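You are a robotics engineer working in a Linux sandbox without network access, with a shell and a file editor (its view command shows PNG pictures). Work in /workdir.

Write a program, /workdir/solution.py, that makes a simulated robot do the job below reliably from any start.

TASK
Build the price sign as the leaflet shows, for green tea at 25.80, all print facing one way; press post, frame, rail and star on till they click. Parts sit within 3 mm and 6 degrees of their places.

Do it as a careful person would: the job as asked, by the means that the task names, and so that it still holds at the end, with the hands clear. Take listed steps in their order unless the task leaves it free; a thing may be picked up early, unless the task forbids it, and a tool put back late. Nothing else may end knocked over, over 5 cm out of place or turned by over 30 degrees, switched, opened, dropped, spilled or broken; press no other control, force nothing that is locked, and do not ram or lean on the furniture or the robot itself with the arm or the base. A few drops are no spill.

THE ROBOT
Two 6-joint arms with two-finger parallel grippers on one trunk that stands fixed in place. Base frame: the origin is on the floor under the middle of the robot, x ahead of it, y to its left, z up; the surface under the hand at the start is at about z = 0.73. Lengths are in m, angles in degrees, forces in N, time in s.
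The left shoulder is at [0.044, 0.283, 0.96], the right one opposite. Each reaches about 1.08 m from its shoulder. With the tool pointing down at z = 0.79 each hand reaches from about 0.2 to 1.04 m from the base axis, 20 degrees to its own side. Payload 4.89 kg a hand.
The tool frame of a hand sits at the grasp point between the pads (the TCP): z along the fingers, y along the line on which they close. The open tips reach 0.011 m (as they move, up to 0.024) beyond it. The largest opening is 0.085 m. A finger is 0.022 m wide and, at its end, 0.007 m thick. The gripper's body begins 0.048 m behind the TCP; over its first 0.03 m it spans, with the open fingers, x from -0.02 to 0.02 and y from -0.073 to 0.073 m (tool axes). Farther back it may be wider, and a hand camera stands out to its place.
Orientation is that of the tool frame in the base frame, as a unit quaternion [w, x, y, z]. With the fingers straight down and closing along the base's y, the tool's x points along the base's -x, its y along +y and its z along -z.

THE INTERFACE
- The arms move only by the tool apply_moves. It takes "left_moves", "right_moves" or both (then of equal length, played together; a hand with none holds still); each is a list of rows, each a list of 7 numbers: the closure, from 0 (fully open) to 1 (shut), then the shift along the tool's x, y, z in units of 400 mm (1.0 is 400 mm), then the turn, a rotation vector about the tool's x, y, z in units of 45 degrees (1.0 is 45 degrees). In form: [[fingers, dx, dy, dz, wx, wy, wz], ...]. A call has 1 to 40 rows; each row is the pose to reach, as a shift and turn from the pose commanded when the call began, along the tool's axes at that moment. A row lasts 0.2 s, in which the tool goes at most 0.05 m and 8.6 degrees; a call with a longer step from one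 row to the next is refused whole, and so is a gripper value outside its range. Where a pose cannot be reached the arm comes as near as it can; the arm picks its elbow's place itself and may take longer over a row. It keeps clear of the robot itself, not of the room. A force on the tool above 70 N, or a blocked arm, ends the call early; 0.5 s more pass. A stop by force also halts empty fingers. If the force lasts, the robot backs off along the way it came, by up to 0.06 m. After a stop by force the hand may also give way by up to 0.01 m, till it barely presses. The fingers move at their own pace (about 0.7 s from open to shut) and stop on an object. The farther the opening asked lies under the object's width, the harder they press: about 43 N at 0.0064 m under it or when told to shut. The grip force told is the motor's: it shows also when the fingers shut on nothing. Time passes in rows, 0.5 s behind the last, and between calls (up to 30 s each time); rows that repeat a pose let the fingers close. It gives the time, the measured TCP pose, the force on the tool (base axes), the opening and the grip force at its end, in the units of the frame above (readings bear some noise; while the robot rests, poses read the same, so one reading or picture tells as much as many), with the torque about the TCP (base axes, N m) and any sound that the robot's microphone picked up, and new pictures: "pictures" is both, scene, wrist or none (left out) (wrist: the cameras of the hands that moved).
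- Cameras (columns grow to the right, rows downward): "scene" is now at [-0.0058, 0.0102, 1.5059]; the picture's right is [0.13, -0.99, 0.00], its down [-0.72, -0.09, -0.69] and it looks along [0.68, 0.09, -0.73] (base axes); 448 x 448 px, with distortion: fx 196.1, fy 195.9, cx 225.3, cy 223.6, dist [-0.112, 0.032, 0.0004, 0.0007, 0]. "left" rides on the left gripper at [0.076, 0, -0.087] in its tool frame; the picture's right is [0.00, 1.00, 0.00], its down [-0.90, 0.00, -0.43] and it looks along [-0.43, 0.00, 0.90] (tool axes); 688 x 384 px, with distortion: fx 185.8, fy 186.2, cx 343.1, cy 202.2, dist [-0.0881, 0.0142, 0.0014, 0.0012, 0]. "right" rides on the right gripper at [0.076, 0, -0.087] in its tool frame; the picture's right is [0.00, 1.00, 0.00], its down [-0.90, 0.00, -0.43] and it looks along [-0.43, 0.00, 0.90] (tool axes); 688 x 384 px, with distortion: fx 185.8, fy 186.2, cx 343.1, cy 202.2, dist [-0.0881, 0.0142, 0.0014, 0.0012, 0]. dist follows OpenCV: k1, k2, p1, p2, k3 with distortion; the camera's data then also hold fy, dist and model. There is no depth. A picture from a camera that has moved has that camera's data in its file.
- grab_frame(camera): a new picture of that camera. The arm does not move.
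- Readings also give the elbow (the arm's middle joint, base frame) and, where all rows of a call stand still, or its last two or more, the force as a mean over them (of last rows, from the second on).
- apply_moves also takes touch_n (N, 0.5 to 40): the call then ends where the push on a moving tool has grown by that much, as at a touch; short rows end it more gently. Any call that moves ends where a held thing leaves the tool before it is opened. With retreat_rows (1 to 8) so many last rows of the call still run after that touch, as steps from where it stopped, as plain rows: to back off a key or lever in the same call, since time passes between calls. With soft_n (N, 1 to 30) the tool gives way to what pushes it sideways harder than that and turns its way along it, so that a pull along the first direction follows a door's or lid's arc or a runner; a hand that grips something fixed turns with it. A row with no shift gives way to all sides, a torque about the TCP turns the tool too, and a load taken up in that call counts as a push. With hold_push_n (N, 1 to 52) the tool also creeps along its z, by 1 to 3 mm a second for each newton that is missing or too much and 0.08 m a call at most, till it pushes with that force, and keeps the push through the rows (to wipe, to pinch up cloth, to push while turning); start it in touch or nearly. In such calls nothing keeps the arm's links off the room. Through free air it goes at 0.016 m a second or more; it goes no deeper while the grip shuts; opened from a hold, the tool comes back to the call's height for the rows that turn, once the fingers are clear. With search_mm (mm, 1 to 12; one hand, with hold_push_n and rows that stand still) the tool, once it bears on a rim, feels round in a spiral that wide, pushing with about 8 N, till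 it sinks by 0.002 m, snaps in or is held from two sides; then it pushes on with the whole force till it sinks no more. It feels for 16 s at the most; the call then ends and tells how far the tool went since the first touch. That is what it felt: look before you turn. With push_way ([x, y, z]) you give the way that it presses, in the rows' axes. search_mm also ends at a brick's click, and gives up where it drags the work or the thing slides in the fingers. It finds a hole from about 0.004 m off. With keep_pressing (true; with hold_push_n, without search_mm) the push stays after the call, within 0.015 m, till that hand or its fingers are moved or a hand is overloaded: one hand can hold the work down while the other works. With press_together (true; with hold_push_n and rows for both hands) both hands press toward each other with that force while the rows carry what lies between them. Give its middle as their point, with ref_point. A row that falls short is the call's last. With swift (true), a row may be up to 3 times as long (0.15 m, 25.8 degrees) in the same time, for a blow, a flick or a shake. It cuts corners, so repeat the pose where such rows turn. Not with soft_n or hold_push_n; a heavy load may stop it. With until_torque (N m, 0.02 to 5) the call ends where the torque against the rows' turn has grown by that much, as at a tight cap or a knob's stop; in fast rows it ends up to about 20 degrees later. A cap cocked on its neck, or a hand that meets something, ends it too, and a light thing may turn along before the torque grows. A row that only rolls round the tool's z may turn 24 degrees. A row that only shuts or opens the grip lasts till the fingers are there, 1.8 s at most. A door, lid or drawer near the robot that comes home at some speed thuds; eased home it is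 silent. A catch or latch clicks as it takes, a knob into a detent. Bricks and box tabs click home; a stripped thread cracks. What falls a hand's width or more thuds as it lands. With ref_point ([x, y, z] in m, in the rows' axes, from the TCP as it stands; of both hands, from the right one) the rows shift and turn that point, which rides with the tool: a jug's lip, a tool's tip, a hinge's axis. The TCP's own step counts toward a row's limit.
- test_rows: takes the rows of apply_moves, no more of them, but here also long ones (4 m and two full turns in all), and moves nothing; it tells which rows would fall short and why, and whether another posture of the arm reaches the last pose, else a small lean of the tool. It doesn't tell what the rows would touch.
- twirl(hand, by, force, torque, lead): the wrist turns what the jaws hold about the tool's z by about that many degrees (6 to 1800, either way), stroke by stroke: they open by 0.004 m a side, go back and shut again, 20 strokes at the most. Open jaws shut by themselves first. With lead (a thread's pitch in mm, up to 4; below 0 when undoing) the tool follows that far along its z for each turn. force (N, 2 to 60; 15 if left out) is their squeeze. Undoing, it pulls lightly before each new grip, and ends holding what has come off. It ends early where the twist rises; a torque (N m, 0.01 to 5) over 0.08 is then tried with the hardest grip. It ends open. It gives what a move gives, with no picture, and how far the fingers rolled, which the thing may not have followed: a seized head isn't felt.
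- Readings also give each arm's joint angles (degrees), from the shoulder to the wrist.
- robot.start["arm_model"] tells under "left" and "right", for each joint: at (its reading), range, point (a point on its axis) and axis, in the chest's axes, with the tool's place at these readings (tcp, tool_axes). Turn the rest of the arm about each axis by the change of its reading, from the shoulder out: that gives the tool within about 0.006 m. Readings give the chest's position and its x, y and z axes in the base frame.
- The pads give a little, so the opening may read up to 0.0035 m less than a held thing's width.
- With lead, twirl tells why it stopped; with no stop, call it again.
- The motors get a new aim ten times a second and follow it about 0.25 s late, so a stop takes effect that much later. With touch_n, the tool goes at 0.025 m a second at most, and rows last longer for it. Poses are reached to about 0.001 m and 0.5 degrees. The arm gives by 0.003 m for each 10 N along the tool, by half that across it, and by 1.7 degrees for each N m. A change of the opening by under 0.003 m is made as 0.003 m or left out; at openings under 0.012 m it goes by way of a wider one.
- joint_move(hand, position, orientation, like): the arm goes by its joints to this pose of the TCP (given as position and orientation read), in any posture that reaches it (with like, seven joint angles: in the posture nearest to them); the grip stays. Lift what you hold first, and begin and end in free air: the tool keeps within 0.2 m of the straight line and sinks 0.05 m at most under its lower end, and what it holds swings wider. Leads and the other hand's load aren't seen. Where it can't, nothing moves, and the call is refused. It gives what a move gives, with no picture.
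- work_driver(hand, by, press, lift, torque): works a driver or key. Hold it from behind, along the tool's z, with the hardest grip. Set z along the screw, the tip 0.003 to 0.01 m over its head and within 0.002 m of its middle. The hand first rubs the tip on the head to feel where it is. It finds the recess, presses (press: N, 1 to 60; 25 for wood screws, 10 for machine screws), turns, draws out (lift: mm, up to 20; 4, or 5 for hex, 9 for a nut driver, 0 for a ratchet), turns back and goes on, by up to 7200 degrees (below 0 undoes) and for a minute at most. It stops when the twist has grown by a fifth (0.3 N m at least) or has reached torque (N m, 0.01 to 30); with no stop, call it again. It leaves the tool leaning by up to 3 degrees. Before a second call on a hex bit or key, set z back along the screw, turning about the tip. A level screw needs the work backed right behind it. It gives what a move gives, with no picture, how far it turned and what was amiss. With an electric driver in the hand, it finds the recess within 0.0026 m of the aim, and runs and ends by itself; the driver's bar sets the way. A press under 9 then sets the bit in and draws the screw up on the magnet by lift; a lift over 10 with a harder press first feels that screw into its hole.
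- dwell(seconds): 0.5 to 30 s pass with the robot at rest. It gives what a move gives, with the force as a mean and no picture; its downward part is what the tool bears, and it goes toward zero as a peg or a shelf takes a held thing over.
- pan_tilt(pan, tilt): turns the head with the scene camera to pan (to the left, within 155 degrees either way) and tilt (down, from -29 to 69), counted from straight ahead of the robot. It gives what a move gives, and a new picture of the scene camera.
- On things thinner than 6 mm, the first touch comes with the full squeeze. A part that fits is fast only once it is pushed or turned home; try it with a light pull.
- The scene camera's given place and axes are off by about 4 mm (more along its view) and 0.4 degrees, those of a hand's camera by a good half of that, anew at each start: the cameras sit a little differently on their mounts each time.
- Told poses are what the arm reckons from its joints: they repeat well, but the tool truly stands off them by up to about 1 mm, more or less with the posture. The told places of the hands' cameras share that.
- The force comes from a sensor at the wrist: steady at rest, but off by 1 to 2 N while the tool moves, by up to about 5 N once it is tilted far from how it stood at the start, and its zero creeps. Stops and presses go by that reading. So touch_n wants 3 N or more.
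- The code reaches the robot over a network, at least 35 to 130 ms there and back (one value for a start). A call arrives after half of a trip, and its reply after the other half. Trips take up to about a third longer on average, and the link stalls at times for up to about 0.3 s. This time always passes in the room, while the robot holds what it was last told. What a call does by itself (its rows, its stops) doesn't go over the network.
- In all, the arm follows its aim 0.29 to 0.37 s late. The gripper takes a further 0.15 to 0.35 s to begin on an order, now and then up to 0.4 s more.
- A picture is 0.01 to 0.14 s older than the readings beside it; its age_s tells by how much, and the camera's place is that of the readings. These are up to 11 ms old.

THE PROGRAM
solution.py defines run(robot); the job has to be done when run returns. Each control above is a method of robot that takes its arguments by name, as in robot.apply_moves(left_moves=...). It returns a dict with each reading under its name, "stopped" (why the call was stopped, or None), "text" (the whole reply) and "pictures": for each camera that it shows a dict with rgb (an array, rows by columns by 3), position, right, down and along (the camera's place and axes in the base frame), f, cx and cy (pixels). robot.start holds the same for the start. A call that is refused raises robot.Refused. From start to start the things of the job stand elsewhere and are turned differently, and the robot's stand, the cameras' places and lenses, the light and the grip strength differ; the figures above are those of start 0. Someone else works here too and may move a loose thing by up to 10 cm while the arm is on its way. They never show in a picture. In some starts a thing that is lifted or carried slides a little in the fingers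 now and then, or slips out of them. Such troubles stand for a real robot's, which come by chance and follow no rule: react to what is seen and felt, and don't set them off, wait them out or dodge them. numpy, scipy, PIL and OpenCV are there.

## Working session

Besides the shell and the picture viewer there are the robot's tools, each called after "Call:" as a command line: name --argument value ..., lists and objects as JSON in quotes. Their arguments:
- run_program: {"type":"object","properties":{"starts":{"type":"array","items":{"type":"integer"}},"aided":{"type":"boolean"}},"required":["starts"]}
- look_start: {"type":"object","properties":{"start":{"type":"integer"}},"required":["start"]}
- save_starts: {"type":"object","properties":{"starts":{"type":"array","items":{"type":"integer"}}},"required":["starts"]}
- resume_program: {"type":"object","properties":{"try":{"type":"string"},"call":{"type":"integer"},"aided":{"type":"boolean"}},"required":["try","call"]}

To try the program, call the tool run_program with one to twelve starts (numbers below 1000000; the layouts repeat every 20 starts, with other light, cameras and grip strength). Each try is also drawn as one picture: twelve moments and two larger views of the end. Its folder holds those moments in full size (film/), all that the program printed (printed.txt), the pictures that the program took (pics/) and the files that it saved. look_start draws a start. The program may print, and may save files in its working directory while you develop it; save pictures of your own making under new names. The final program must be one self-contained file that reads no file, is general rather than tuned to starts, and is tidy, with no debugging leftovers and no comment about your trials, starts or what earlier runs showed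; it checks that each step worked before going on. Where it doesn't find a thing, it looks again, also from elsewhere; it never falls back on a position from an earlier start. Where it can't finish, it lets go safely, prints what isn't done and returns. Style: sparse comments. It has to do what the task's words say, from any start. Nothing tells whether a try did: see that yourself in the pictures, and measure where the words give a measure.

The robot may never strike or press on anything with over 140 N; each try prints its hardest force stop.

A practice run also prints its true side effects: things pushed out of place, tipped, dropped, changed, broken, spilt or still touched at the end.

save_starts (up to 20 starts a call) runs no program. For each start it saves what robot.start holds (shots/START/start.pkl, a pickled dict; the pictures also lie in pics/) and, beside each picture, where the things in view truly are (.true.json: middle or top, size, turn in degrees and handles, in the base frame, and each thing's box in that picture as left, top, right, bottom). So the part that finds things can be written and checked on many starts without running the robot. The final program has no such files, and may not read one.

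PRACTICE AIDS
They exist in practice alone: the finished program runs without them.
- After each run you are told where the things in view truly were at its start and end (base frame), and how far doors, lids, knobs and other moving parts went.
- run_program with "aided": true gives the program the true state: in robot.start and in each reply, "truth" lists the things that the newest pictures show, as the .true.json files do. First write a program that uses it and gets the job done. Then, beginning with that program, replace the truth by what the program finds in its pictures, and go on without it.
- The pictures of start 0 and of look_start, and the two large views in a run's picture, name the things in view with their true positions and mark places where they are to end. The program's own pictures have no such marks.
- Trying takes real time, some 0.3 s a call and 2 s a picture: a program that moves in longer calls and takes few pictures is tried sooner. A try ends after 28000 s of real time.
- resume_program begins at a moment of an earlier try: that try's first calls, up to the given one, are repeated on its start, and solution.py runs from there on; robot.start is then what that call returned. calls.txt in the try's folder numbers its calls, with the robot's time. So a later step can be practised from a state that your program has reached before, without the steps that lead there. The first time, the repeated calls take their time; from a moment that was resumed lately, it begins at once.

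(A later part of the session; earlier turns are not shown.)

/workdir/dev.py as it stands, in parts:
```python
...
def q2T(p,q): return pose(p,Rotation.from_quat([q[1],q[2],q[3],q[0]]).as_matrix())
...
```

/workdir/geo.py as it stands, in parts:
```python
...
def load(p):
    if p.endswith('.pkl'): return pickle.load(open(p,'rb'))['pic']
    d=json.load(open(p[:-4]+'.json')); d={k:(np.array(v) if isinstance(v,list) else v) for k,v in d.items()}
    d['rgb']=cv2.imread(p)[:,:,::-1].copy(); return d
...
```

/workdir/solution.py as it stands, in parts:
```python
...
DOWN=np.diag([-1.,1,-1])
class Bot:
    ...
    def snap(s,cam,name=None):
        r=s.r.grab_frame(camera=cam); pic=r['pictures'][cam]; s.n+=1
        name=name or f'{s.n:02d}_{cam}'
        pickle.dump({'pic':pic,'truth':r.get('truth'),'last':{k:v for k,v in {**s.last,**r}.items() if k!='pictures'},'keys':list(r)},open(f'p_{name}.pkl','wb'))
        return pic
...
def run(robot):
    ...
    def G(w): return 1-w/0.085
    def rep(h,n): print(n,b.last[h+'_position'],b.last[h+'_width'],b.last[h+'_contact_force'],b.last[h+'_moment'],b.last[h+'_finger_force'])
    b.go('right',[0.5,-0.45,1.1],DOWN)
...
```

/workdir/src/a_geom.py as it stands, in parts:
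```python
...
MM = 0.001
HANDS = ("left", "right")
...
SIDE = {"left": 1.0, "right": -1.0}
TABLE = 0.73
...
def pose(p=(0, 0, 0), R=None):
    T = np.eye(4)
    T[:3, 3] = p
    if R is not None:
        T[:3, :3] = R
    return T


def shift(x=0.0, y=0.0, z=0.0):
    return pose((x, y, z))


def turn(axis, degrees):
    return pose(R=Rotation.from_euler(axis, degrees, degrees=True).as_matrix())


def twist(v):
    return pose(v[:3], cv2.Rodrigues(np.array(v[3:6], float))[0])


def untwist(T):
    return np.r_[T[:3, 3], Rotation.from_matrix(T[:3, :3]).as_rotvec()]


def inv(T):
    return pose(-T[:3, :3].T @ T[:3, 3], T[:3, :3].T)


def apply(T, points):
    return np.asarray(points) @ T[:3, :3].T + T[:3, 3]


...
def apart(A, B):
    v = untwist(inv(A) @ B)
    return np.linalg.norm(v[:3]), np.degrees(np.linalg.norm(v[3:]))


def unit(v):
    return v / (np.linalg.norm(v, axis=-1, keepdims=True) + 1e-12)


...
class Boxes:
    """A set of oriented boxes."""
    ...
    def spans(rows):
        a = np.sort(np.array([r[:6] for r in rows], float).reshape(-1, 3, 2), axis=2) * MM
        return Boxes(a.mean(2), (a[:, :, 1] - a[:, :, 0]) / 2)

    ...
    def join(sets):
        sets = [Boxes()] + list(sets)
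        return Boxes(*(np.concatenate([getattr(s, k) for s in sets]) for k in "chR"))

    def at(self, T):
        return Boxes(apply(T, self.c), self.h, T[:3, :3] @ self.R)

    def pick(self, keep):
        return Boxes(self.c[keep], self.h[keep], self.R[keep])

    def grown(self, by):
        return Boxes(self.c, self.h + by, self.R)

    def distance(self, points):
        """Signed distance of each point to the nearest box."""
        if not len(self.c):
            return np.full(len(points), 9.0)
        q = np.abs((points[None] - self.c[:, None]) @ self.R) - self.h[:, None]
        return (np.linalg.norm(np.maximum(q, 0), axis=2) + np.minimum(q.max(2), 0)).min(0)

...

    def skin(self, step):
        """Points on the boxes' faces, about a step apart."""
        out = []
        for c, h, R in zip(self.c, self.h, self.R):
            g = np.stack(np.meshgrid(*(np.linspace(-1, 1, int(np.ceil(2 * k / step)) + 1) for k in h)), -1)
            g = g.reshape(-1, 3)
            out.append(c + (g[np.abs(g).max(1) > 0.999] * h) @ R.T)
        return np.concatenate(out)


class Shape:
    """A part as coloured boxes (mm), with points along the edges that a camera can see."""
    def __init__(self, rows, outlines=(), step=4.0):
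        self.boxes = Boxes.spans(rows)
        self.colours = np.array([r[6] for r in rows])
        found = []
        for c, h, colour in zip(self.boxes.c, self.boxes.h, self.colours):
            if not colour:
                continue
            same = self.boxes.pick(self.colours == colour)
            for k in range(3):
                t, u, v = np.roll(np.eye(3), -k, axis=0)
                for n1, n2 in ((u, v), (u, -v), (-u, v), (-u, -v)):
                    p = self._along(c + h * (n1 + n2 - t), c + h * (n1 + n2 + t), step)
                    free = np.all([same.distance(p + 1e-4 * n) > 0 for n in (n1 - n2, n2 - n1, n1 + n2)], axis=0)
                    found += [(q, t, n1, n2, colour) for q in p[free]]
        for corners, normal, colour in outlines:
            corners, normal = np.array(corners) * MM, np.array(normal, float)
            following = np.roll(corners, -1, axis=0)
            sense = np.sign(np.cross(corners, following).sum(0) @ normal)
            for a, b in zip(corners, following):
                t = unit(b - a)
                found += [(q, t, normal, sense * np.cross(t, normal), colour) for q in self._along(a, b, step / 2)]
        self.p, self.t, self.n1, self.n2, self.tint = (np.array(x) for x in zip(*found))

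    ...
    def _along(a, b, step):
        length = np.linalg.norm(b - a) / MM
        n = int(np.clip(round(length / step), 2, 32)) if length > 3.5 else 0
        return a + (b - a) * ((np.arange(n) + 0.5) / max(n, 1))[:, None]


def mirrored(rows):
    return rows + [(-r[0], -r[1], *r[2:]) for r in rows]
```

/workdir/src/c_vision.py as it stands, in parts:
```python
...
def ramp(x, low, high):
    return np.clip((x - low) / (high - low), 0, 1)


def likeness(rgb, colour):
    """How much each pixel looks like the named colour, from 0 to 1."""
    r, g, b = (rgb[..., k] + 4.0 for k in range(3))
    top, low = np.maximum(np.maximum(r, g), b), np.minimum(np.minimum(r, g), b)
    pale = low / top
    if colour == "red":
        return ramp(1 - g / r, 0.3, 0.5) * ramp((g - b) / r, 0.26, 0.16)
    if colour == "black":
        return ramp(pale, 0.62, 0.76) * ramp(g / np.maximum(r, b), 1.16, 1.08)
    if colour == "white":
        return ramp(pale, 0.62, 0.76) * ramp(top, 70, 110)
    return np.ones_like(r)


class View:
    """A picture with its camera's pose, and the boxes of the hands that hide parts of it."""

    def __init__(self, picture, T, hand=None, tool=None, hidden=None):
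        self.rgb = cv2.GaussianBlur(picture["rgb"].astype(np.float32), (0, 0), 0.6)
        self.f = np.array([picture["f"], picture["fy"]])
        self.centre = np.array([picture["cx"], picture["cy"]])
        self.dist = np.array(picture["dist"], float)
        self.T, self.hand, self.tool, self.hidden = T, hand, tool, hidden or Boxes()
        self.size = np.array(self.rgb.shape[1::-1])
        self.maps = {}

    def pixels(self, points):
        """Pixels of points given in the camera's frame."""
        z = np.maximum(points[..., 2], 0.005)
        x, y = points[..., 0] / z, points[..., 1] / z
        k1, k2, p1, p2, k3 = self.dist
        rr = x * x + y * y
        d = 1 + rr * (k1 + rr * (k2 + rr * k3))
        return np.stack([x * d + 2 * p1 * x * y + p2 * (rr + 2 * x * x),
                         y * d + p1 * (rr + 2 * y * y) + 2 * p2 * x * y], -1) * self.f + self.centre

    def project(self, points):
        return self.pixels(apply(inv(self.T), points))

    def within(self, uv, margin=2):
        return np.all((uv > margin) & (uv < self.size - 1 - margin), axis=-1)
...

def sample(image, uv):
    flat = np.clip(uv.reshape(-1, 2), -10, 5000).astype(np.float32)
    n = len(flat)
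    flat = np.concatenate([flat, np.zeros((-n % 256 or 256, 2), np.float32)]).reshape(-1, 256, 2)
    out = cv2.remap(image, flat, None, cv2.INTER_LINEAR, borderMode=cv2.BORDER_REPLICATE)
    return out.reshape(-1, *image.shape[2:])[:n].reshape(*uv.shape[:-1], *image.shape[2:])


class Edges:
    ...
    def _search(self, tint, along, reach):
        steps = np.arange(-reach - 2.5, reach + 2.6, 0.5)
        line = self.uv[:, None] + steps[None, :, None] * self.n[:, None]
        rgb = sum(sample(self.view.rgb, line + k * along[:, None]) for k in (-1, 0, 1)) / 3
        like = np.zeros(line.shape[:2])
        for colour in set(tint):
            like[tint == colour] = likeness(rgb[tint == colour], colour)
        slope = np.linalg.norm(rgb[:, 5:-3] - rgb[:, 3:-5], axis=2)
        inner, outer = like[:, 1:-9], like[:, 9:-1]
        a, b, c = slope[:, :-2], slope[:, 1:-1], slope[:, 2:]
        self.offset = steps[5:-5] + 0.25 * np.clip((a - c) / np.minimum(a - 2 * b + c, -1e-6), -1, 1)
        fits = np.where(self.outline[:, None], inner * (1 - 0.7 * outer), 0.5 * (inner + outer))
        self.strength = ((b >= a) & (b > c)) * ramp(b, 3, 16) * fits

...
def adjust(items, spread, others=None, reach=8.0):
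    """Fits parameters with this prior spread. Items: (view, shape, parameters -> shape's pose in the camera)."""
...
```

View /workdir/v/a.png

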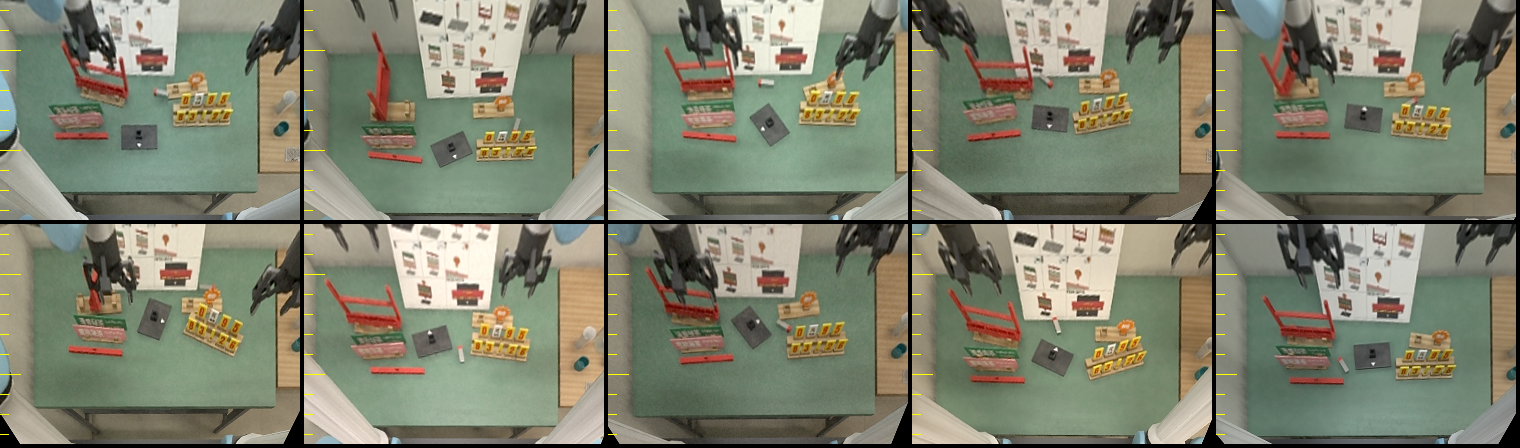

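```bash
cd /workdir
python3 - <<'E'
s=open('src/a_geom.py').read()
s=s.replace('''        for corners, normal, colour in outlines:
            corners, normal = np.array(corners) * MM, np.array(normal, float)
            following = np.roll(corners, -1, axis=0)
            sense = np.sign(np.cross(corners, following).sum(0) @ normal)
            for a, b in zip(corners, following):
                t = unit(b - a)
                found += [(q, t, normal, sense * np.cross(t, normal), colour) for q in self._along(a, b, step / 2)]
''','''        for corners, normal, colour, flat in outlines:
            corners, normal = np.array(corners) * MM, np.array(normal, float)
            following = np.roll(corners, -1, axis=0)
            sense = np.sign(np.cross(corners, following).sum(0) @ normal)
            for a, b in zip(corners, following):
                t = unit(b - a)
                side = sense * np.cross(t, normal)
                other = unit(normal + 0.2 * side) if flat else side
                found += [(q, t, normal, other, colour) for q in self._along(a, b, step / 2)]
''')
s=s.replace('''            if not colour:
                continue
''','''            if colour == "unseen":
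                continue
''')
s=s.replace('''    def skin(self, step):''','''    def near(self, point, radius):
        return self.pick(np.linalg.norm(self.c - point, axis=1) < radius + np.linalg.norm(self.h, axis=1))

    def skin(self, step):''')
open('src/a_geom.py','w').write(s)
E
cat > src/b_parts.py <<'E'


# ---------------------------------------------------------------- the things (mm; x along, -y to the front, z up)

PRICE = ("2", "5", ".", "8", "0", "yuan")
TILE_WIDTH = {".": 14.0, "yuan": 35.0}
TILE_GAP = 5.2
RACK_SLOTS = [(-108, -28, 8, None), (-54, -28, 8, None), (0, -28, 8, "."), (54, -28, 8, None), (108, -28, 8, None),
              (-87, 28, 30, None), (-29, 28, 30, "yuan"), (29, 28, 30, None), (87, 28, 30, None)]


def mm(x=0.0, y=0.0, z=0.0):
    return shift(x * MM, y * MM, z * MM)


def tile_row(mark, x=0.0, y=0.0, z=0.0):
    half = TILE_WIDTH.get(mark, 38.0) / 2
    return x - half, x + half, y - 3, y + 3, z, z + 60, "white" if mark == "yuan" else "yellow"


def pocket(x, y, z, half_x, half_y, height):
    a, b = half_x - 3, half_y - 3
    return [(x + x0, x + x1, y + y0, y + y1, z, z + height, "unseen") for x0, x1, y0, y1 in (
        (-half_x, half_x, -half_y, -b), (-half_x, half_x, b, half_y), (-half_x, -a, -b, b), (a, half_x, -b, b))]


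def star_outline(y):
    angle = np.radians(np.arange(-60, 241, 15))
    size = np.where(np.arange(len(angle)) % 2, 0.8, 1.0)
    return np.c_[39.0 * size * np.cos(angle), np.full(len(angle), y), 40.5 + 25.3 * size * np.sin(angle)]


class Thing:
    """Something on the table: its shape, the colours to search it by and the heights it may stand at."""

    def __init__(self, shape, colours, heights=(0,), headings=(-180, 180), solid=None):
        self.shape, self.colours, self.headings = shape, colours, headings
        self.solid = Boxes.spans(solid) if solid else shape.boxes
        self.stances = [mm(z=h) for h in heights]
        self.skin = self.solid.skin(0.008)


def make_things():
    facing = (-135, -45)
    arrow = ([(-10, -36, 8.6), (10, -36, 8.6), (0, -53, 8.6)], (0, 0, 1), "white", True)
    frame = mirrored([(113.5, 127.8, 6.4, 21.6, 22, 87, "red"), (121.3, 127.8, 6.4, 21.6, 87, 146, "red"),
                      (113.5, 121.3, 6.4, 11.3, 87, 146, "red"), (113.5, 121.3, 16.7, 21.6, 87, 146, "red"),
                      (114.3, 117.3, -19.7, -12.3, 22, 42.3, "red")])
    frame += [(-127.8, 127.8, -22.8, 22.1, 14, 22.2, "red"), (-113.5, 113.5, 6.4, 21.6, 80.6, 87, "red"),
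              (-117.3, 117.3, -22.7, -19.7, 22, 42.3, "red"), (-117.3, 117.3, -12.3, -9.3, 22, 42.3, "red"),
              (-14, 14, -14, 14, -0.5, 14, "red")]
    star = [(-11.7, 11.7, -6.3, 6.3, 0, 15, "orange"), (-29, 29, -2.9, 2.9, 29, 52, "unseen"),
            (-17, 17, -2.9, 2.9, 15, 60, "unseen")]
    rack = [(-140, 140, -45, 45, 0, 8, "wood"), (-140, 140, 10, 45, 8, 30, "wood")]
    for x, y, z, mark in RACK_SLOTS:
        rack += pocket(x, y, z, TILE_WIDTH.get(mark, 38.0) / 2 + 5, 8, 14)
    card = (-120, 120, -2, 2, 0, 56)
    sheet = [(-210, 210, 0, 1, 0, 297, "white")]
    things = {
        "foot": Thing(Shape([(-90, 90, -60, 60, 0, 7.6, "black"), (-15.4, 15.4, -15.4, 15.4, 7.6, 32.5, "unseen")],
                            [arrow]), {"black": 1.0}),
        "post": Thing(Shape([(-10, 10, -10, 10, 0, 61, "metal"), (-10, 10, -10, 10, 61, 75, "red")], step=3),
                      {"red": 0.6, "metal": 0.4}),
        "frame": Thing(Shape(frame), {"red": 1.0}, (0, 10)),
        "card": Thing(Shape([(*card, "green")]), {"green": 1.0}, (8,), facing),
        "rail": Thing(Shape([(-131.4, 131.4, -11.5, 11.5, 0, 15.7, "red"), (-8, 8, -3, 3, 15.7, 27, "red")]),
                      {"red": 1.0}, headings=(-180, 0)),
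        "star": Thing(Shape(star, [(star_outline(y), (0, np.sign(y), 0), "orange", False) for y in (-3, 3)]),
                      {"orange": 1.0}, (10,), facing,
                      solid=star[:1] + [(-38, 38, -3, 3, 28, 53), (-20, 20, -3, 3, 15, 65)]),
        "full rack": Thing(Shape(rack + [tile_row(m, x, y, z) for x, y, z, m in RACK_SLOTS]),
                           {"yellow": 0.6, "wood": 0.4}, headings=facing),
        "tile rack": Thing(Shape(rack), {"wood": 1.0}, headings=facing),
        "card rack": Thing(Shape([(-100, 100, -40, 40, 0, 8, "wood"), (-120, 120, -27, -23, 8, 64, "pink")] + mirrored(
            [(58, 82, y, y + 7, 8, 24, "unseen") for y in (-35, -22, 15, 28)])),
            {"pink": 0.7, "wood": 0.3}, headings=facing),
        "star rack": Thing(Shape([(-100, 100, -35, 35, 0, 10, "wood")] + pocket(-58, 0, 10, 15, 15, 14)
                                 + pocket(35, 0, 10, 16.5, 11, 12)), {"wood": 1.0}, headings=facing),
        "frame rest": Thing(Shape([(-110, 110, -45, 45, 0, 10, "wood")] + mirrored(
            [(70, 90, -24, 24, 10, 22, "unseen"), (70, 90, -32, -25, 10, 34, "unseen"),
             (70, 90, 25, 32, 10, 34, "unseen")])), {"wood": 1.0}, headings=facing),
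        "leaflet": Thing(Shape(sheet, step=8), {"white": 1.0}, headings=facing,
                         solid=[(-210, 210, 0, 20, 0, 297)]),
    }
    things["leaflet"].stances = [mm(z=4) @ turn("x", -30)]
    things["frame"].stances += [mm(z=8) @ turn("y", a) for a in (-10, 10)]
    things["post"].stances = [mm(z=h) @ turn("x", 90) @ mm(z=-37.5) for h in (10, 18)]
    for mark in PRICE + ("3", "6", "9"):
        row = tile_row(mark)
        things[mark] = Thing(Shape([row], step=2.5), {row[6]: 1.0}, ())
    return things


THINGS = make_things()
E
python3 - <<'E'
s=open('src/c_vision.py').read()
a=s.index('def likeness'); b=s.index('def sample')
s=s[:a]+'''def likeness(rgb, colour):
    """How much each pixel looks like the named colour, from 0 to 1."""
    r, g, b = (rgb[..., k] + 3.0 for k in range(3))
    if colour == "red":
        return ramp(g / r, 0.68, 0.5) * ramp((g - b) / r, 0.22, 0.14)
    if colour == "orange":
        return ramp(g / r, 0.74, 0.64) * ramp((g - b) / r, 0.12, 0.2)
    if colour == "pink":
        return ramp(g / r, 0.48, 0.58) * ramp(g / r, 0.86, 0.78) * ramp((g - b) / r, 0.17, 0.11)
    if colour == "yellow":
        return ramp(g / r, 0.66, 0.76) * ramp(g / r, 1.3, 1.15) * ramp(b / g, 0.66, 0.56)
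    if colour == "wood":
        return ramp(g / r, 0.68, 0.75) * ramp(g / r, 1.0, 0.93) * ramp(b / g, 0.5, 0.6) * ramp(b / g, 0.88, 0.81)
    if colour == "green":
        return ramp(g / r, 1.36, 1.55)
    if colour == "table":
        return ramp(g / r, 1.06, 1.13) * ramp(g / r, 1.65, 1.5) * ramp(g / b, 1.05, 1.13)
    grey = ramp(g / r, 0.8, 0.88) * ramp(g / r, 1.17, 1.09) * ramp(b / g, 0.78, 0.86)
    if colour == "black":
        return grey * ramp(g, 180, 135)
    if colour == "white":
        return grey * ramp(g, 70, 120)
    return grey


def table_tint(rgb):
    """Gains that give the table top its usual colour and brightness, if enough of it shows."""
    small = cv2.resize(rgb.astype(np.float32), None, fx=0.125, fy=0.125, interpolation=cv2.INTER_AREA)
    top = small[likeness(small, "table") > 0.5]
    if len(top) < 0.06 * small[..., 0].size:
        return None
    return np.array([76.0, 95.0, 75.0]) / np.median(top, axis=0)


class View:
    """A picture with its camera's pose, and the boxes of the hands that hide parts of it."""

    def __init__(self, picture, T, hand=None, tool=None, hidden=None, gains=1.0):
        self.rgb = cv2.GaussianBlur((picture["rgb"] * gains).astype(np.float32), (0, 0), 0.6)
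        self.f = np.array([picture["f"], picture["fy"]])
        self.centre = np.array([picture["cx"], picture["cy"]])
        self.dist = np.array(picture["dist"], float)
        self.T, self.hand, self.tool, self.hidden = T, hand, tool, hidden or Boxes()
        self.size = np.array(self.rgb.shape[1::-1])

    def pixels(self, points):
        """Pixels of points given in the camera's frame."""
        z = np.maximum(points[..., 2], 0.005)
        x, y = points[..., 0] / z, points[..., 1] / z
        k1, k2, p1, p2, k3 = self.dist.tolist()
        rr = np.minimum(x * x + y * y, 100)
        d = 1 + rr * (k1 + rr * (k2 + rr * k3))
        return np.stack([x * d + 2 * p1 * x * y + p2 * (rr + 2 * x * x),
                         y * d + p1 * (rr + 2 * y * y) + 2 * p2 * x * y], -1) * self.f + self.centre

    def project(self, points):
        return self.pixels(apply(inv(self.T), points))

    def within(self, uv, margin=2):
        return np.all((uv > margin) & (uv < self.size - 1 - margin), axis=-1)

    def open_to(self, boxes):
        """1 where neither the hands nor these boxes cover the picture."""
        mask = np.ones(self.rgb.shape[:2], np.uint8)
        boxes = Boxes.join([self.hidden, boxes]).at(inv(self.T))
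        for k in range(len(boxes.c)):
            box = boxes.pick([k])
            if box.distance(np.zeros((1, 3)))[0] < 0.005:
                continue
            points = box.skin(max(0.03, box.h.max() / 3))
            points = points[points[:, 2] > 0.3 * np.linalg.norm(points[:, :2], axis=1)]
            if len(points) > 2:
                cv2.fillConvexPoly(mask, cv2.convexHull(self.pixels(points).round().astype(np.int32)), 0)
        return mask.astype(np.float32)


'''+s[b:]
s=s.replace('''        for colour in set(tint):
            like[tint == colour] = likeness(rgb[tint == colour], colour)
''','''        for colour in set(tint):
            like[tint == colour] = likeness(rgb[tint == colour], colour)
''')
s+='''

def fit(shape, T, views, spread=(0.006, 0.006, 0.003, 1, 1, 5), others=None, reach=8.0):
    """Moves a shape from about T to where the views show it. The spread is in m and degrees, in base axes."""
    pivot = pose(apply(T, shape.p.mean(0)))
    rest = inv(pivot) @ T
    items = [(v, shape, lambda x, C=inv(v.T) @ pivot: C @ twist(x) @ rest) for v in views]
    x, quality, _, _ = adjust(items, np.r_[spread[:3], np.radians(spread[3:])], others, reach)
    return pivot @ twist(x) @ rest, quality


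def spaced(points, n):
    """Picks n points that lie far apart."""
    chosen = [int(np.linalg.norm(points - points.mean(0), axis=1).argmin())]
    gap = np.full(len(points), np.inf)
    for _ in range(min(n, len(points)) - 1):
        gap = np.minimum(gap, np.linalg.norm(points - points[chosen[-1]], axis=1))
        chosen.append(int(gap.argmax()))
    return points[chosen]


def probes(thing, stance):
    """Points that have each of a thing's colours, and points round it that have not: (colour, points, weight)."""
    out = []
    solid = thing.solid.at(stance)
    for colour, weight in thing.colours.items():
        own = thing.shape.boxes.pick(thing.shape.colours == colour) if len(thing.colours) > 1 else thing.solid
        own = own.at(stance)
        inside = Boxes(own.c, np.maximum(own.h - 0.004, 1e-4), own.R).skin(0.005)
        rest = thing.shape.boxes.pick(thing.shape.colours != colour).at(stance)
        if len(thing.colours) > 1 and len(rest.c):
            inside = inside[rest.distance(inside + [0, 0, 0.012]) > 0.004]
        around = own.grown(0.014).skin(0.008)
        column = around[:, None] + np.arange(0, 0.16, 0.008)[:, None] * [0, 0, 1]
        free = (solid if len(thing.colours) == 1 else own).distance(column.reshape(-1, 3))
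        around = around[(free.reshape(len(around), -1).min(1) > 0.011) & (around[:, 2] > 0)]
        out += [(colour, spaced(inside, 30), weight), (colour, spaced(around, 30), -0.7 * weight)]
    return out


class Survey:
    """Colours in the space over a patch of the table, as several views agree on them."""

    STEP = 0.004

    def __init__(self, views, area, known=None):
        self.views = views
        self.x, self.y = (np.arange(a - 0.16, b + 0.16, self.STEP) for a, b in area)
        self.masks = [v.open_to(known or Boxes()) for v in views]
        self.maps, self.levels = {}, {}

    def level(self, colour, k):
        if colour not in self.maps:
            self.maps[colour] = [np.dstack([likeness(v.rgb, colour) * m, m]).astype(np.float32)
                                 for v, m in zip(self.views, self.masks)]
        if (colour, k) not in self.levels:
            points = np.stack(np.meshgrid(self.x, self.y, [TABLE + k * self.STEP], indexing="ij"), -1)[:, :, 0]
            total = sum(cv2.remap(m, v.project(points).astype(np.float32), None, cv2.INTER_LINEAR)
                        for v, m in zip(self.views, self.maps[colour]))
            self.levels[colour, k] = total[..., 0] / (total[..., 1] + 0.3)
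        return self.levels[colour, k]

    def candidates(self, thing, stances, headings, count):
        """The likeliest poses of a thing, as (score, pose)."""
        pad = int(0.16 / self.STEP)
        nx, ny = len(self.x) - 2 * pad, len(self.y) - 2 * pad
        size = np.linalg.norm(thing.skin - thing.skin.mean(0), axis=1).max()
        found = []
        for stance in stances:
            groups = probes(thing, stance)
            for yaw in np.arange(*headings, 4.0 if size > 0.08 else 10.0):
                score = np.zeros((nx, ny), np.float32)
                for colour, points, weight in groups:
                    cells = np.round(apply(turn("z", yaw), points) / self.STEP).astype(int)
                    cells = cells[np.abs(cells[:, :2]).max(1) <= pad]
                    total = np.zeros_like(score)
                    for i, j, k in cells:
                        total += self.level(colour, k)[pad + i:pad + i + nx, pad + j:pad + j + ny]
                    score += total * (weight / max(len(cells), 1))
                for _ in range(2):
                    i, j = np.unravel_index(score.argmax(), score.shape)
                    place = shift(self.x[pad + i], self.y[pad + j], TABLE)
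                    found.append((float(score[i, j]), place @ turn("z", yaw) @ stance))
                    score[max(i - 8, 0):i + 9, max(j - 8, 0):j + 9] = -1
        best = []
        for score, T in sorted(found, key=lambda f: -f[0]):
            if all(d > 0.02 or a > 17 for d, a in (apart(T, B) for _, B in best)):
                best.append((score, T))
                if len(best) == count:
                    break
        return best
'''
open('src/c_vision.py','w').write(s)
E
cat > src/d_arm.py <<'E'


# ---------------------------------------------------------------- arms and hands

OPEN = 0.085
MOUNT = mm(76, 0, -87) @ turn("y", -25.5) @ turn("z", 90)


def tip(width):
    """How far the finger tips reach beyond the TCP."""
    return min(np.sqrt(0.0571 ** 2 - (width / 2 - 0.005) ** 2) - 0.032, 0.0243)


def hand_boxes(width, camera=True):
    w, t = width / 2 / MM, tip(width) / MM
    finger = [(-11, 11, w, w + 7.5, t - 38, t), (-11, 11, w + 1, w + 12.5, t - 45, t - 6),
              (-14, 14, w + 1, min(w + 31, 73), t - 57, t - 42), (-19, 19, w - 1, min(w + 45, 73), -48, t - 55)]
    rows = finger + [(r[0], r[1], -r[2], -r[3], r[4], r[5]) for r in finger]
    side = 66 + w / 6
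    rows += [(-20, 20, -side, side, -98, -48), (-38, 38, -40, 40, -200, -98), (-58, -34, -18, 18, -126, -83)]
    if camera:
        rows += [(62, 99, -20, 20, -120, -84), (30, 66, -6, 6, -130, -105)]
    return Boxes.spans(rows)


class Arm:
    """Closed-form kinematics, elbow up. A posture: base, shoulder, elbow, wrist pitch, wrist yaw, roll (radians)."""

    def __init__(self, model, chest, side):
        p = np.array(model["point"]) + chest
        self.side, self.base = side, p[0]
        across = unit(np.array(model["axis"][1]))
        self.upper, self.fore = (np.linalg.norm(np.cross(p[b] - p[a], across)) for a, b in ((1, 3), (3, 4)))
        self.offset = abs((p[5] - p[0]) @ across)
        self.wrist = np.linalg.norm(p[6] - p[5])
        self.hand = np.linalg.norm(np.array(model["tcp"]) + chest - p[6])

    def _plane(self, turned):
        c, s = np.cos(turned), np.sin(turned)
        return np.array([c, -self.side * s, 0]), np.array([-s, -self.side * c, 0])

    def solve(self, T, bend=14.0):
        """The posture for a tool pose, or None if it is out of easy reach."""
        x, z = T[:3, 0], T[:3, 2]
        w = T[:3, 3] - self.hand * z - self.base
        radius = np.hypot(w[0], w[1])
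        if radius < 0.25:
            return None
        turned = np.arctan2(-self.side * w[1], w[0]) - np.arcsin(self.offset / radius)
        ahead, inward = self._plane(turned)
        yaw = np.arccos(np.clip(z @ inward, -1, 1))
        pitch = np.arctan2(z @ ahead, -z[2])
        u, h = w @ ahead - self.wrist * np.cos(pitch), w[2] - self.wrist * np.sin(pitch)
        c = (u * u + h * h - self.upper ** 2 - self.fore ** 2) / (2 * self.upper * self.fore)
        if not np.cos(np.radians(150)) < c < np.cos(np.radians(bend)):
            return None
        elbow = np.arccos(c)
        shoulder = np.arctan2(u, h) - np.arctan2(self.fore * np.sin(elbow), self.upper + self.fore * c)
        back = -np.cos(pitch) * ahead - [0, 0, np.sin(pitch)]
        roll = self.side * np.arctan2(np.cross(x, back) @ z, x @ back)
        degrees = np.degrees([turned, yaw - np.pi / 2, shoulder + elbow + pitch, roll])
        slack = 14.0 - bend
        if np.any(np.abs(degrees - [0, 0, 115, 0]) > np.array([100, 72, 100, 168]) + min(slack, 6)):
            return None
        return np.array([turned, shoulder, elbow, pitch, yaw, roll])

    def attitude(self, q):
        ahead, inward = self._plane(q[0])
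        back = -np.cos(q[3]) * ahead - [0, 0, np.sin(q[3])]
        z = np.cos(q[4]) * inward + np.sin(q[4]) * (np.sin(q[3]) * ahead - [0, 0, np.cos(q[3])])
        x = np.cos(q[5]) * back + self.side * np.sin(q[5]) * np.cross(back, z)
        return np.c_[x, np.cross(z, x), z]

    def links(self, q):
        """Balls that cover the arm up to the hand: centres and radii."""
        ahead, inward = self._plane(q[0])
        along = lambda a: np.sin(a) * ahead + [0, 0, np.cos(a)]
        elbow = self.base + self.upper * along(q[1])
        first = elbow + self.fore * along(q[1] + q[2])
        second = first + self.offset * inward
        forward, z = along(np.pi / 2 - q[3]), self.attitude(q)[:, 2]
        third = second + self.wrist * forward
        runs = [(self.base + 0.138 * inward, elbow + 0.138 * inward, 8, 0.07), (elbow, first, 9, 0.055),
                (first - 0.01 * inward, second, 4, 0.048), (second - 0.02 * forward, third, 4, 0.048),
                (third - 0.02 * z, third + 0.08 * z, 4, 0.048)]
        return (np.concatenate([np.linspace(a, b, n) for a, b, n, _ in runs]),
                np.concatenate([np.full(n, r) for _, _, n, r in runs]))
E
cat > t6.py <<'E'
from dev import *
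d=pickle.load(open('shots/3/start.pkl','rb'))
A={h:Arm(d['arm_model'][h],np.array(d['chest position']),SIDE[h]) for h in HANDS}
print(vars(A['left']),vars(A['right']))
print(MOUNT)
for f in ['006_start17/p_frame1','006_start17/p_frame7','006_start17/p_foot3','007_start3/p_rail3','005_start9/p_star3']:
    l=pickle.load(open('runs/'+f+'.pkl','rb'))['last']
    for h in HANDS:
        T=q2T(l[h+'_position'],l[h+'_orientation']); q=A[h].solve(T)
        print(h,l[h+'_joint angles'],None if q is None else (np.degrees([q[0],q[1],q[2],q[1]+q[2]+q[3],q[4],q[5]]).round(1),np.abs(A[h].attitude(q)-T[:3,:3]).max().round(4)))
E
python3 t6.py
```

```text
{'side': 1.0, 'base': array([0.06  , 0.4199, 0.9601]), 'upper': np.float64(0.42498002953768427), 'fore': np.float64(0.3920086463214623), 'offset': np.float64(0.13402418897695606), 'wrist': np.float64(0.14141923490105593), 'hand': np.float64(0.14200014084500048)} {'side': -1.0, 'base': array([ 0.06  , -0.4201,  0.9601]), 'upper': np.float64(0.42501924946208186), 'fore': np.float64(0.39197720553576126), 'offset': np.float64(0.1340526968617503), 'wrist': np.float64(0.1414305129736862), 'hand': np.float64(0.142000563379164)}
[[ 0.     -0.9026 -0.4305  0.076 ]
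 [ 1.      0.      0.      0.    ]
 [ 0.     -0.4305  0.9026 -0.087 ]
 [ 0.      0.      0.      1.    ]]
left [27.3, 56.4, 0.0, 84.6, 192.5, 112.2, 16.8] (array([ 24.4,  69.9,  71.7, 193.7, 109.8,  14.9]), np.float64(0.0))
right [-27.7, -8.6, 0.0, 104.1, 95.6, 90.0, -27.7] (array([-27.7, -11.2, 121.3, 110.1,  90. , -27.7]), np.float64(0.0))
left [-0.2, 42.9, 0.0, 75.1, 123.4, 60.4, -78.9] (array([  3.6,  47.8,  82.6, 137.9,  60.8, -74.6]), np.float64(0.0))
right [-27.7, -8.6, 0.0, 104.2, 95.6, 90.0, -27.7] (array([-27.7, -11.2, 121.4, 110.1,  90. , -27.7]), np.float64(0.0))
left [23.7, 43.5, 0.0, 82.2, 127.9, 80.4, 103.8] (array([ 25.1,  49.3,  90.2, 141.8,  80.5, 105.1]), np.float64(0.0))
right [-27.7, -8.6, 0.0, 104.1, 95.6, 90.0, -27.7] (array([-27.7, -11.2, 121.3, 110.1,  90. , -27.7]), np.float64(0.0))
left [4.4, 13.2, 0.0, 115.7, 135.5, 35.3, 8.0] (array([ 13.3,  23.1, 120.2, 161.8,  37.2,  22.8]), np.float64(0.0))
right [3.2, 20.0, 0.0, 119.7, 146.0, 25.0, -82.9] (array([ 13.1,  32.7, 120.4, 178.6,  27.9, -61.4]), np.float64(0.0))
left [-13.8, -2.8, 0.0, 99.2, 96.7, 89.7, -13.8] (array([-13.8,  -5. , 116.3, 111.6,  89.7, -13.8]), np.float64(0.0))
right [-1.9, 25.6, 0.0, 108.2, 133.8, 90.2, -152.2] (array([  -2. ,   33.5,  117.4,  151.1,   90.1, -152.2]), np.float64(0.0))
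```

```bash
cd /workdir; python3 - <<'E'
s=open('src/d_arm.py').read()
s=s.replace('''        self.wrist = np.linalg.norm(p[6] - p[5])
        self.hand = np.linalg.norm(np.array(model["tcp"]) + chest - p[6])
''','''        self.wrist = abs((p[6] - p[5]) @ model["axis"][5])
        self.hand = abs((np.array(model["tcp"]) + chest - p[5]) @ model["axis"][6])
''')
open('src/d_arm.py','w').write(s)
E
python3 t6.py | tail -10
cat > src/e_rig.py <<'E'


# ---------------------------------------------------------------- moving and looking

class Trouble(Exception):
    """A step did not work; it may be tried again."""


class Dropped(Trouble):
    """What a hand held has left it."""


def aimed(target, distance, yaw, pitch):
    """The tool pose whose camera looks at a point: toward this heading, raised by pitch from straight down."""
    T = turn("z", yaw) @ turn("y", 25.5 - pitch) @ DOWN
    return pose(np.array(target) - apply(T @ MOUNT, (0, 0, distance)), T[:3, :3])


def raised(T, by):
    return shift(z=by) @ T


def between(A, B, step, angle):
    """Poses on the straight way from A to B, ending with B."""
    v = untwist(inv(A) @ B)
    n = int(max(np.linalg.norm(v[:3]) / step, np.degrees(np.linalg.norm(v[3:])) / angle)) + 1
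    return [A @ twist(v * (k + 1) / n) for k in range(n)]


class Rig:
    """The two arms with their cameras, and what is known of the things round them."""

    def __init__(self, robot):
        self.robot = robot
        start = robot.start
        chest = np.array(start["chest position"])
        self.arms = {h: Arm(start["arm_model"][h], chest, SIDE[h]) for h in HANDS}
        self.tool, self.width, self.force = {}, {}, {}
        self.read(start)
        self.closure = {h: float(np.clip(1 - self.width[h] / OPEN, 0, 1)) for h in HANDS}
        self.mount = {h: MOUNT for h in HANDS}
        self.bias = {h: [] for h in HANDS}
        self.tints = {}
        self.held = {h: None for h in HANDS}
        self.poses = {}
        self.room = Boxes([(0.6, 0, TABLE - 0.05)], [(0.5, 0.7, 0.05)])
        self.heard = []

    def read(self, reply):
        for h in HANDS:
            if h + "_position" in reply:
                w, x, y, z = reply[h + "_orientation"]
                self.tool[h] = pose(reply[h + "_position"], Rotation.from_quat([x, y, z, w]).as_matrix())
                self.width[h] = reply[h + "_width"]
                self.force[h] = np.array(reply[h + "_contact_force"])
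        self.reply = reply

    # ---- what is where

    def hand_at(self, hand):
        return hand_boxes(self.width[hand]).at(self.tool[hand])

    def carried(self, hand):
        name, grip = self.held[hand]
        return self.tool[hand] @ inv(grip)

    def standing(self, skip=(), exact=False):
        """The boxes of all things that no hand holds."""
        skip = set(skip) | {held[0] for held in self.held.values() if held}
        return Boxes.join((THINGS[n].shape.boxes if exact else THINGS[n].solid).at(T)
                          for n, T in self.poses.items() if n not in skip)

    def posture(self, hand):
        return self.arms[hand].solve(self.tool[hand], bend=0.0)

    def gauge(self, hand, width=None, skip=(), load=None, other=True):
        """A function that gives the clearance (m) of the hand, its load and its arm at a tool pose."""
        load = load or self.held[hand]
        skip = tuple(skip) + ((load[0],) if load else ())
        points = hand_boxes(self.width[hand] if width is None else width).skin(0.009)
        if load:
            points = np.concatenate([points, apply(inv(load[1]), THINGS[load[0]].skin)])
        solids, balls = [self.room, self.standing(skip)], None
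        if other:
            other = OTHER[hand]
            solids.append(self.hand_at(other))
            if self.held[other] and self.held[other][0] not in skip:
                solids.append(THINGS[self.held[other][0]].solid.at(self.carried(other)))
            q = self.posture(other)
            balls = None if q is None else self.arms[other].links(q)
        solids = Boxes.join(solids)

        def clearance(T, bend=14.0):
            q = self.arms[hand].solve(T, bend)
            if q is None:
                return -1.0
            centres, radii = self.arms[hand].links(q)
            p = apply(T, points)
            gap = min(solids.near(T[:3, 3], 0.27).distance(p).min(), (solids.distance(centres) - radii).min())
            if balls:
                mine, size = np.concatenate([centres, p[::7]]), np.r_[radii, np.zeros(len(p[::7]))]
                gap = min(gap, (np.linalg.norm(mine[:, None] - balls[0], axis=2) - size[:, None] - balls[1]).min() - 0.01)
            return gap

        return clearance

    # ---- moving

    def follow(self, hand, path, **options):
        """Runs the tool through these poses. Returns why it stopped, if it did."""
        while path:
            rows, base = [], inv(self.tool[hand])
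            for T in path[:40]:
                v = untwist(base @ T)
                if np.linalg.norm(v[3:]) > 2.6:
                    break
                rows.append([self.closure[hand]] + (v / np.repeat([0.4, np.pi / 4], 3)).tolist())
            path = path[len(rows):]
            self.read(self.robot.apply_moves(**{hand + "_moves": rows}, **options))
            self.heard.append(str(self.reply.get("sound") or ""))
            self.check_hold(hand)
            if self.reply["stopped"]:
                return self.reply["stopped"]
        return None

    def check_hold(self, hand):
        if self.held[hand] and self.width[hand] < 0.0015:
            name = self.held[hand][0]
            self.poses[name] = self.carried(hand)
            self.held[hand] = None
            raise Dropped(f"the {name} has left the {hand} hand")

    def line(self, hand, T, step=0.03, **options):
        return self.follow(hand, between(self.tool[hand], T, step, 6.0), **options)

    def settle(self, hand, T):
        """Takes out what is left between the tool and T."""
        for _ in range(3):
            distance, angle = apart(self.tool[hand], T)
            if distance < 0.0003 and angle < 0.15:
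                break
            self.line(hand, T)

    def fingers(self, hand, width):
        self.closure[hand] = float(np.clip(1 - width / OPEN, 0, 1))
        self.follow(hand, [self.tool[hand]])

    def route(self, hand, goal, margin=0.02):
        """A clear way to the goal: straight if it can be, else up, across and down."""
        arm, start = self.arms[hand], self.tool[hand]
        q0, q1 = self.posture(hand), arm.solve(goal)
        if q1 is None:
            return None
        clearance = self.gauge(hand)
        step = 0.03 if self.held[hand] else 0.042
        first, last = (min(clearance(T, 2.0) - 0.002, 0.008) for T in (start, goal))
        if last < 0:
            return None

        def lifted(T, z, inward):
            T = raised(T, max(z - T[2, 3], 0))
            for _ in range(30):
                if arm.solve(T) is not None and inward <= 0:
                    break
                T[:2, 3] += 0.01 * unit(np.array([0.45, 0.3 * arm.side]) - T[:2, 3])
                inward -= 0.01
            return T

        def across(A, B):
            if q0 is None:
                return between(A, B, step, 7.0)
            qa, qb = arm.solve(A, 2.0), arm.solve(B, 2.0)
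            if qa is None or qb is None:
                return [B]
            swept = np.abs(qb - qa)[[0, 3, 4, 5]]
            n = int(max(np.linalg.norm(B[:3, 3] - A[:3, 3]) / step, np.degrees(np.linalg.norm(swept)) / 6.5)) + 1
            while True:
                path = [A] + [pose(A[:3, 3] + (B - A)[:3, 3] * s, arm.attitude(qa + (qb - qa) * s))
                              for s in np.arange(1, n + 1) / n]
                if max(apart(a, b)[1] for a, b in zip(path, path[1:])) < 7.8:
                    return path[1:]
                n += 2

        def passes(path, need):
            dense = [T for a, b in zip(path, path[1:]) for T in between(a, b, 0.022, 10)]
            return all(clearance(T, 2.0) > need(T) for T in dense[::3] + dense[1::3] + dense[2::3])

        def need(T):
            away = [np.linalg.norm(T[:3, 3] - E[:3, 3]) + np.radians(apart(T, E)[1]) * 0.1 for E in (start, goal)]
            return min(margin, first + 0.15 * away[0], last + 0.15 * away[1])

        path = across(start, goal)
        if passes([start] + path, need):
            return path
        for inward in (0.0, 0.1):
            for z in np.arange(min(start[2, 3], goal[2, 3]) + 0.03, 1.25, 0.03):
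                A, B = lifted(start, z, inward), lifted(goal, z, inward)
                up, down = between(start, A, step, 7.0), between(B, goal, step, 7.0)
                path = across(A, B)
                if (passes([A] + path, need) and passes([start] + up, lambda T: first)
                        and passes([B] + down, lambda T: last)):
                    return up * (apart(start, A)[0] > 0.002) + path + down * (apart(B, goal)[0] > 0.002)
        return None

    def travel(self, hand, goal):
        path = self.route(hand, goal)
        other = OTHER[hand]
        if path is None and not self.held[other]:
            self.park(other)
            path = self.route(hand, goal)
        if path is None:
            raise Trouble(f"no clear way for the {hand} hand")
        stopped = self.follow(hand, path)
        if stopped or apart(self.tool[hand], goal)[0] > 0.01:
            raise Trouble(f"the {hand} hand did not get there: {stopped}")

    def park(self, hand):
        goal = shift(0.4, 0.4 * SIDE[hand], 1.08) @ DOWN
        if apart(self.tool[hand], goal)[0] > 0.02:
            self.follow(hand, self.route(hand, goal) or [])

    # ---- looking

    def look(self, camera):
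        picture = self.robot.grab_frame(camera=camera)["pictures"][camera]
        return self.view(camera, picture)

    def view(self, camera, picture):
        u, _, vt = np.linalg.svd(np.array([picture["right"], picture["down"], picture["along"]]).T)
        T, tool = pose(picture["position"], u @ vt), None
        if camera in HANDS:
            tool = T @ inv(MOUNT)
            self.bias[camera].append(self.tool[camera][:3, 3] - tool[:3, 3])
            tool[:3, 3] += np.median(self.bias[camera], axis=0)
            T = tool @ self.mount[camera]
        tints = self.tints.setdefault(camera, [])
        tint = table_tint(picture["rgb"])
        if tint is not None:
            tints.append(tint)
        hidden = Boxes.join(self.hand_at(h) for h in HANDS)
        return View(picture, T, camera, tool, hidden, np.median(tints, axis=0) if tints else 1.0)

    def vantage(self, hand, target, distance, yaws, pitch, margin=0.015):
        """The clear tool pose that looks at the target from the first of these headings that has one."""
        clearance = self.gauge(hand, OPEN, other=False)
        for extra in (0.0, 0.03, 0.06, 0.1):
            for yaw in yaws:
                T = aimed(target, distance + extra, yaw, pitch)
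                if clearance(T) > margin:
                    return T
        return None
E
cat > src/z_main.py <<'E'


import pickle
def run(robot):
    rig = Rig(robot)
    scene = rig.view("scene", robot.start["pictures"]["scene"])
    x, y = np.arange(0.1, 1.3, 0.005), np.arange(-0.9, 1.0, 0.005)
    points = np.stack(np.meshgrid(x, y, [TABLE], indexing="ij"), -1)[:, :, 0]
    top = likeness(sample(scene.rgb, scene.project(points)), "table") > 0.5
    top = cv2.morphologyEx(top.astype(np.uint8), cv2.MORPH_OPEN, np.ones((5, 5)))
    rows, cols = np.flatnonzero(top.sum(1) > 50), np.flatnonzero(top.sum(0) > 30)
    near, far, right, left = x[rows[0]], x[rows[-1]], y[cols[0]], y[cols[-1]]
    print('table', near, far, right, left)
    rig.room = Boxes.spans([(near/MM, far/MM, right/MM, left/MM, 600, 730)])
    mid = (left + right) / 2
    views = []
    for hand in HANDS:
        rig.park(hand)
    for hand in HANDS:
        s = SIDE[hand]
        for cam, yaw, pitch in (((near + 0.13, mid + 0.22 * s, 1.06), 0, 42), ((near + 0.33, mid + 0.3 * s, 1.14), 0, 18), ((near + 0.45, mid + 0.12 * s, 1.14), 0, 5)):
            T = aimed(cam, 0, yaw, pitch)
            print(hand, T[:3, 3], rig.arms[hand].solve(T))
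            rig.travel(hand, T)
            views.append(rig.look(hand))
        rig.park(hand)
    pickle.dump(([dict(vars(v), hidden=vars(v.hidden), rgb=v.rgb.astype(np.float16)) for v in views], (near, far, right, left)), open('survey.pkl', 'wb'))
E
echo 'cat /workdir/src/[a-z]_*.py > /workdir/solution.py' > build.sh; sh build.sh
```

```text
left [27.3, 56.4, 0.0, 84.6, 192.5, 112.2, 16.8] (array([ 27.3,  56.4,  84.6, 192.4, 112.1,  16.9]), np.float64(0.0))
right [-27.7, -8.6, 0.0, 104.1, 95.6, 90.0, -27.7] (array([-27.7,  -8.6, 104.1,  95.6,  90. , -27.7]), np.float64(0.0))
left [-0.2, 42.9, 0.0, 75.1, 123.4, 60.4, -78.9] (array([ -0.2,  42.9,  75.1, 123.4,  60.4, -78.9]), np.float64(0.0))
right [-27.7, -8.6, 0.0, 104.2, 95.6, 90.0, -27.7] (array([-27.7,  -8.6, 104.2,  95.6,  90. , -27.7]), np.float64(0.0))
left [23.7, 43.5, 0.0, 82.2, 127.9, 80.4, 103.8] (array([ 23.7,  43.6,  82.1, 127.7,  80.4, 103.7]), np.float64(0.0))
right [-27.7, -8.6, 0.0, 104.1, 95.6, 90.0, -27.7] (array([-27.7,  -8.6, 104.1,  95.6,  90. , -27.7]), np.float64(0.0))
left [4.4, 13.2, 0.0, 115.7, 135.5, 35.3, 8.0] (array([  4.3,  13.2, 115.7, 135.4,  35.2,   8. ]), np.float64(0.0))
right [3.2, 20.0, 0.0, 119.7, 146.0, 25.0, -82.9] (array([  3.2,  20. , 119.6, 145.8,  25.1, -83. ]), np.float64(0.0))
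left [-13.8, -2.8, 0.0, 99.2, 96.7, 89.7, -13.8] (array([-13.9,  -2.8,  99.1,  96.6,  89.7, -13.9]), np.float64(0.0))
right [-1.9, 25.6, 0.0, 108.2, 133.8, 90.2, -152.2] (array([  -1.9,   25.6,  108.2,  133.9,   90.1, -152.1]), np.float64(0.0))
```

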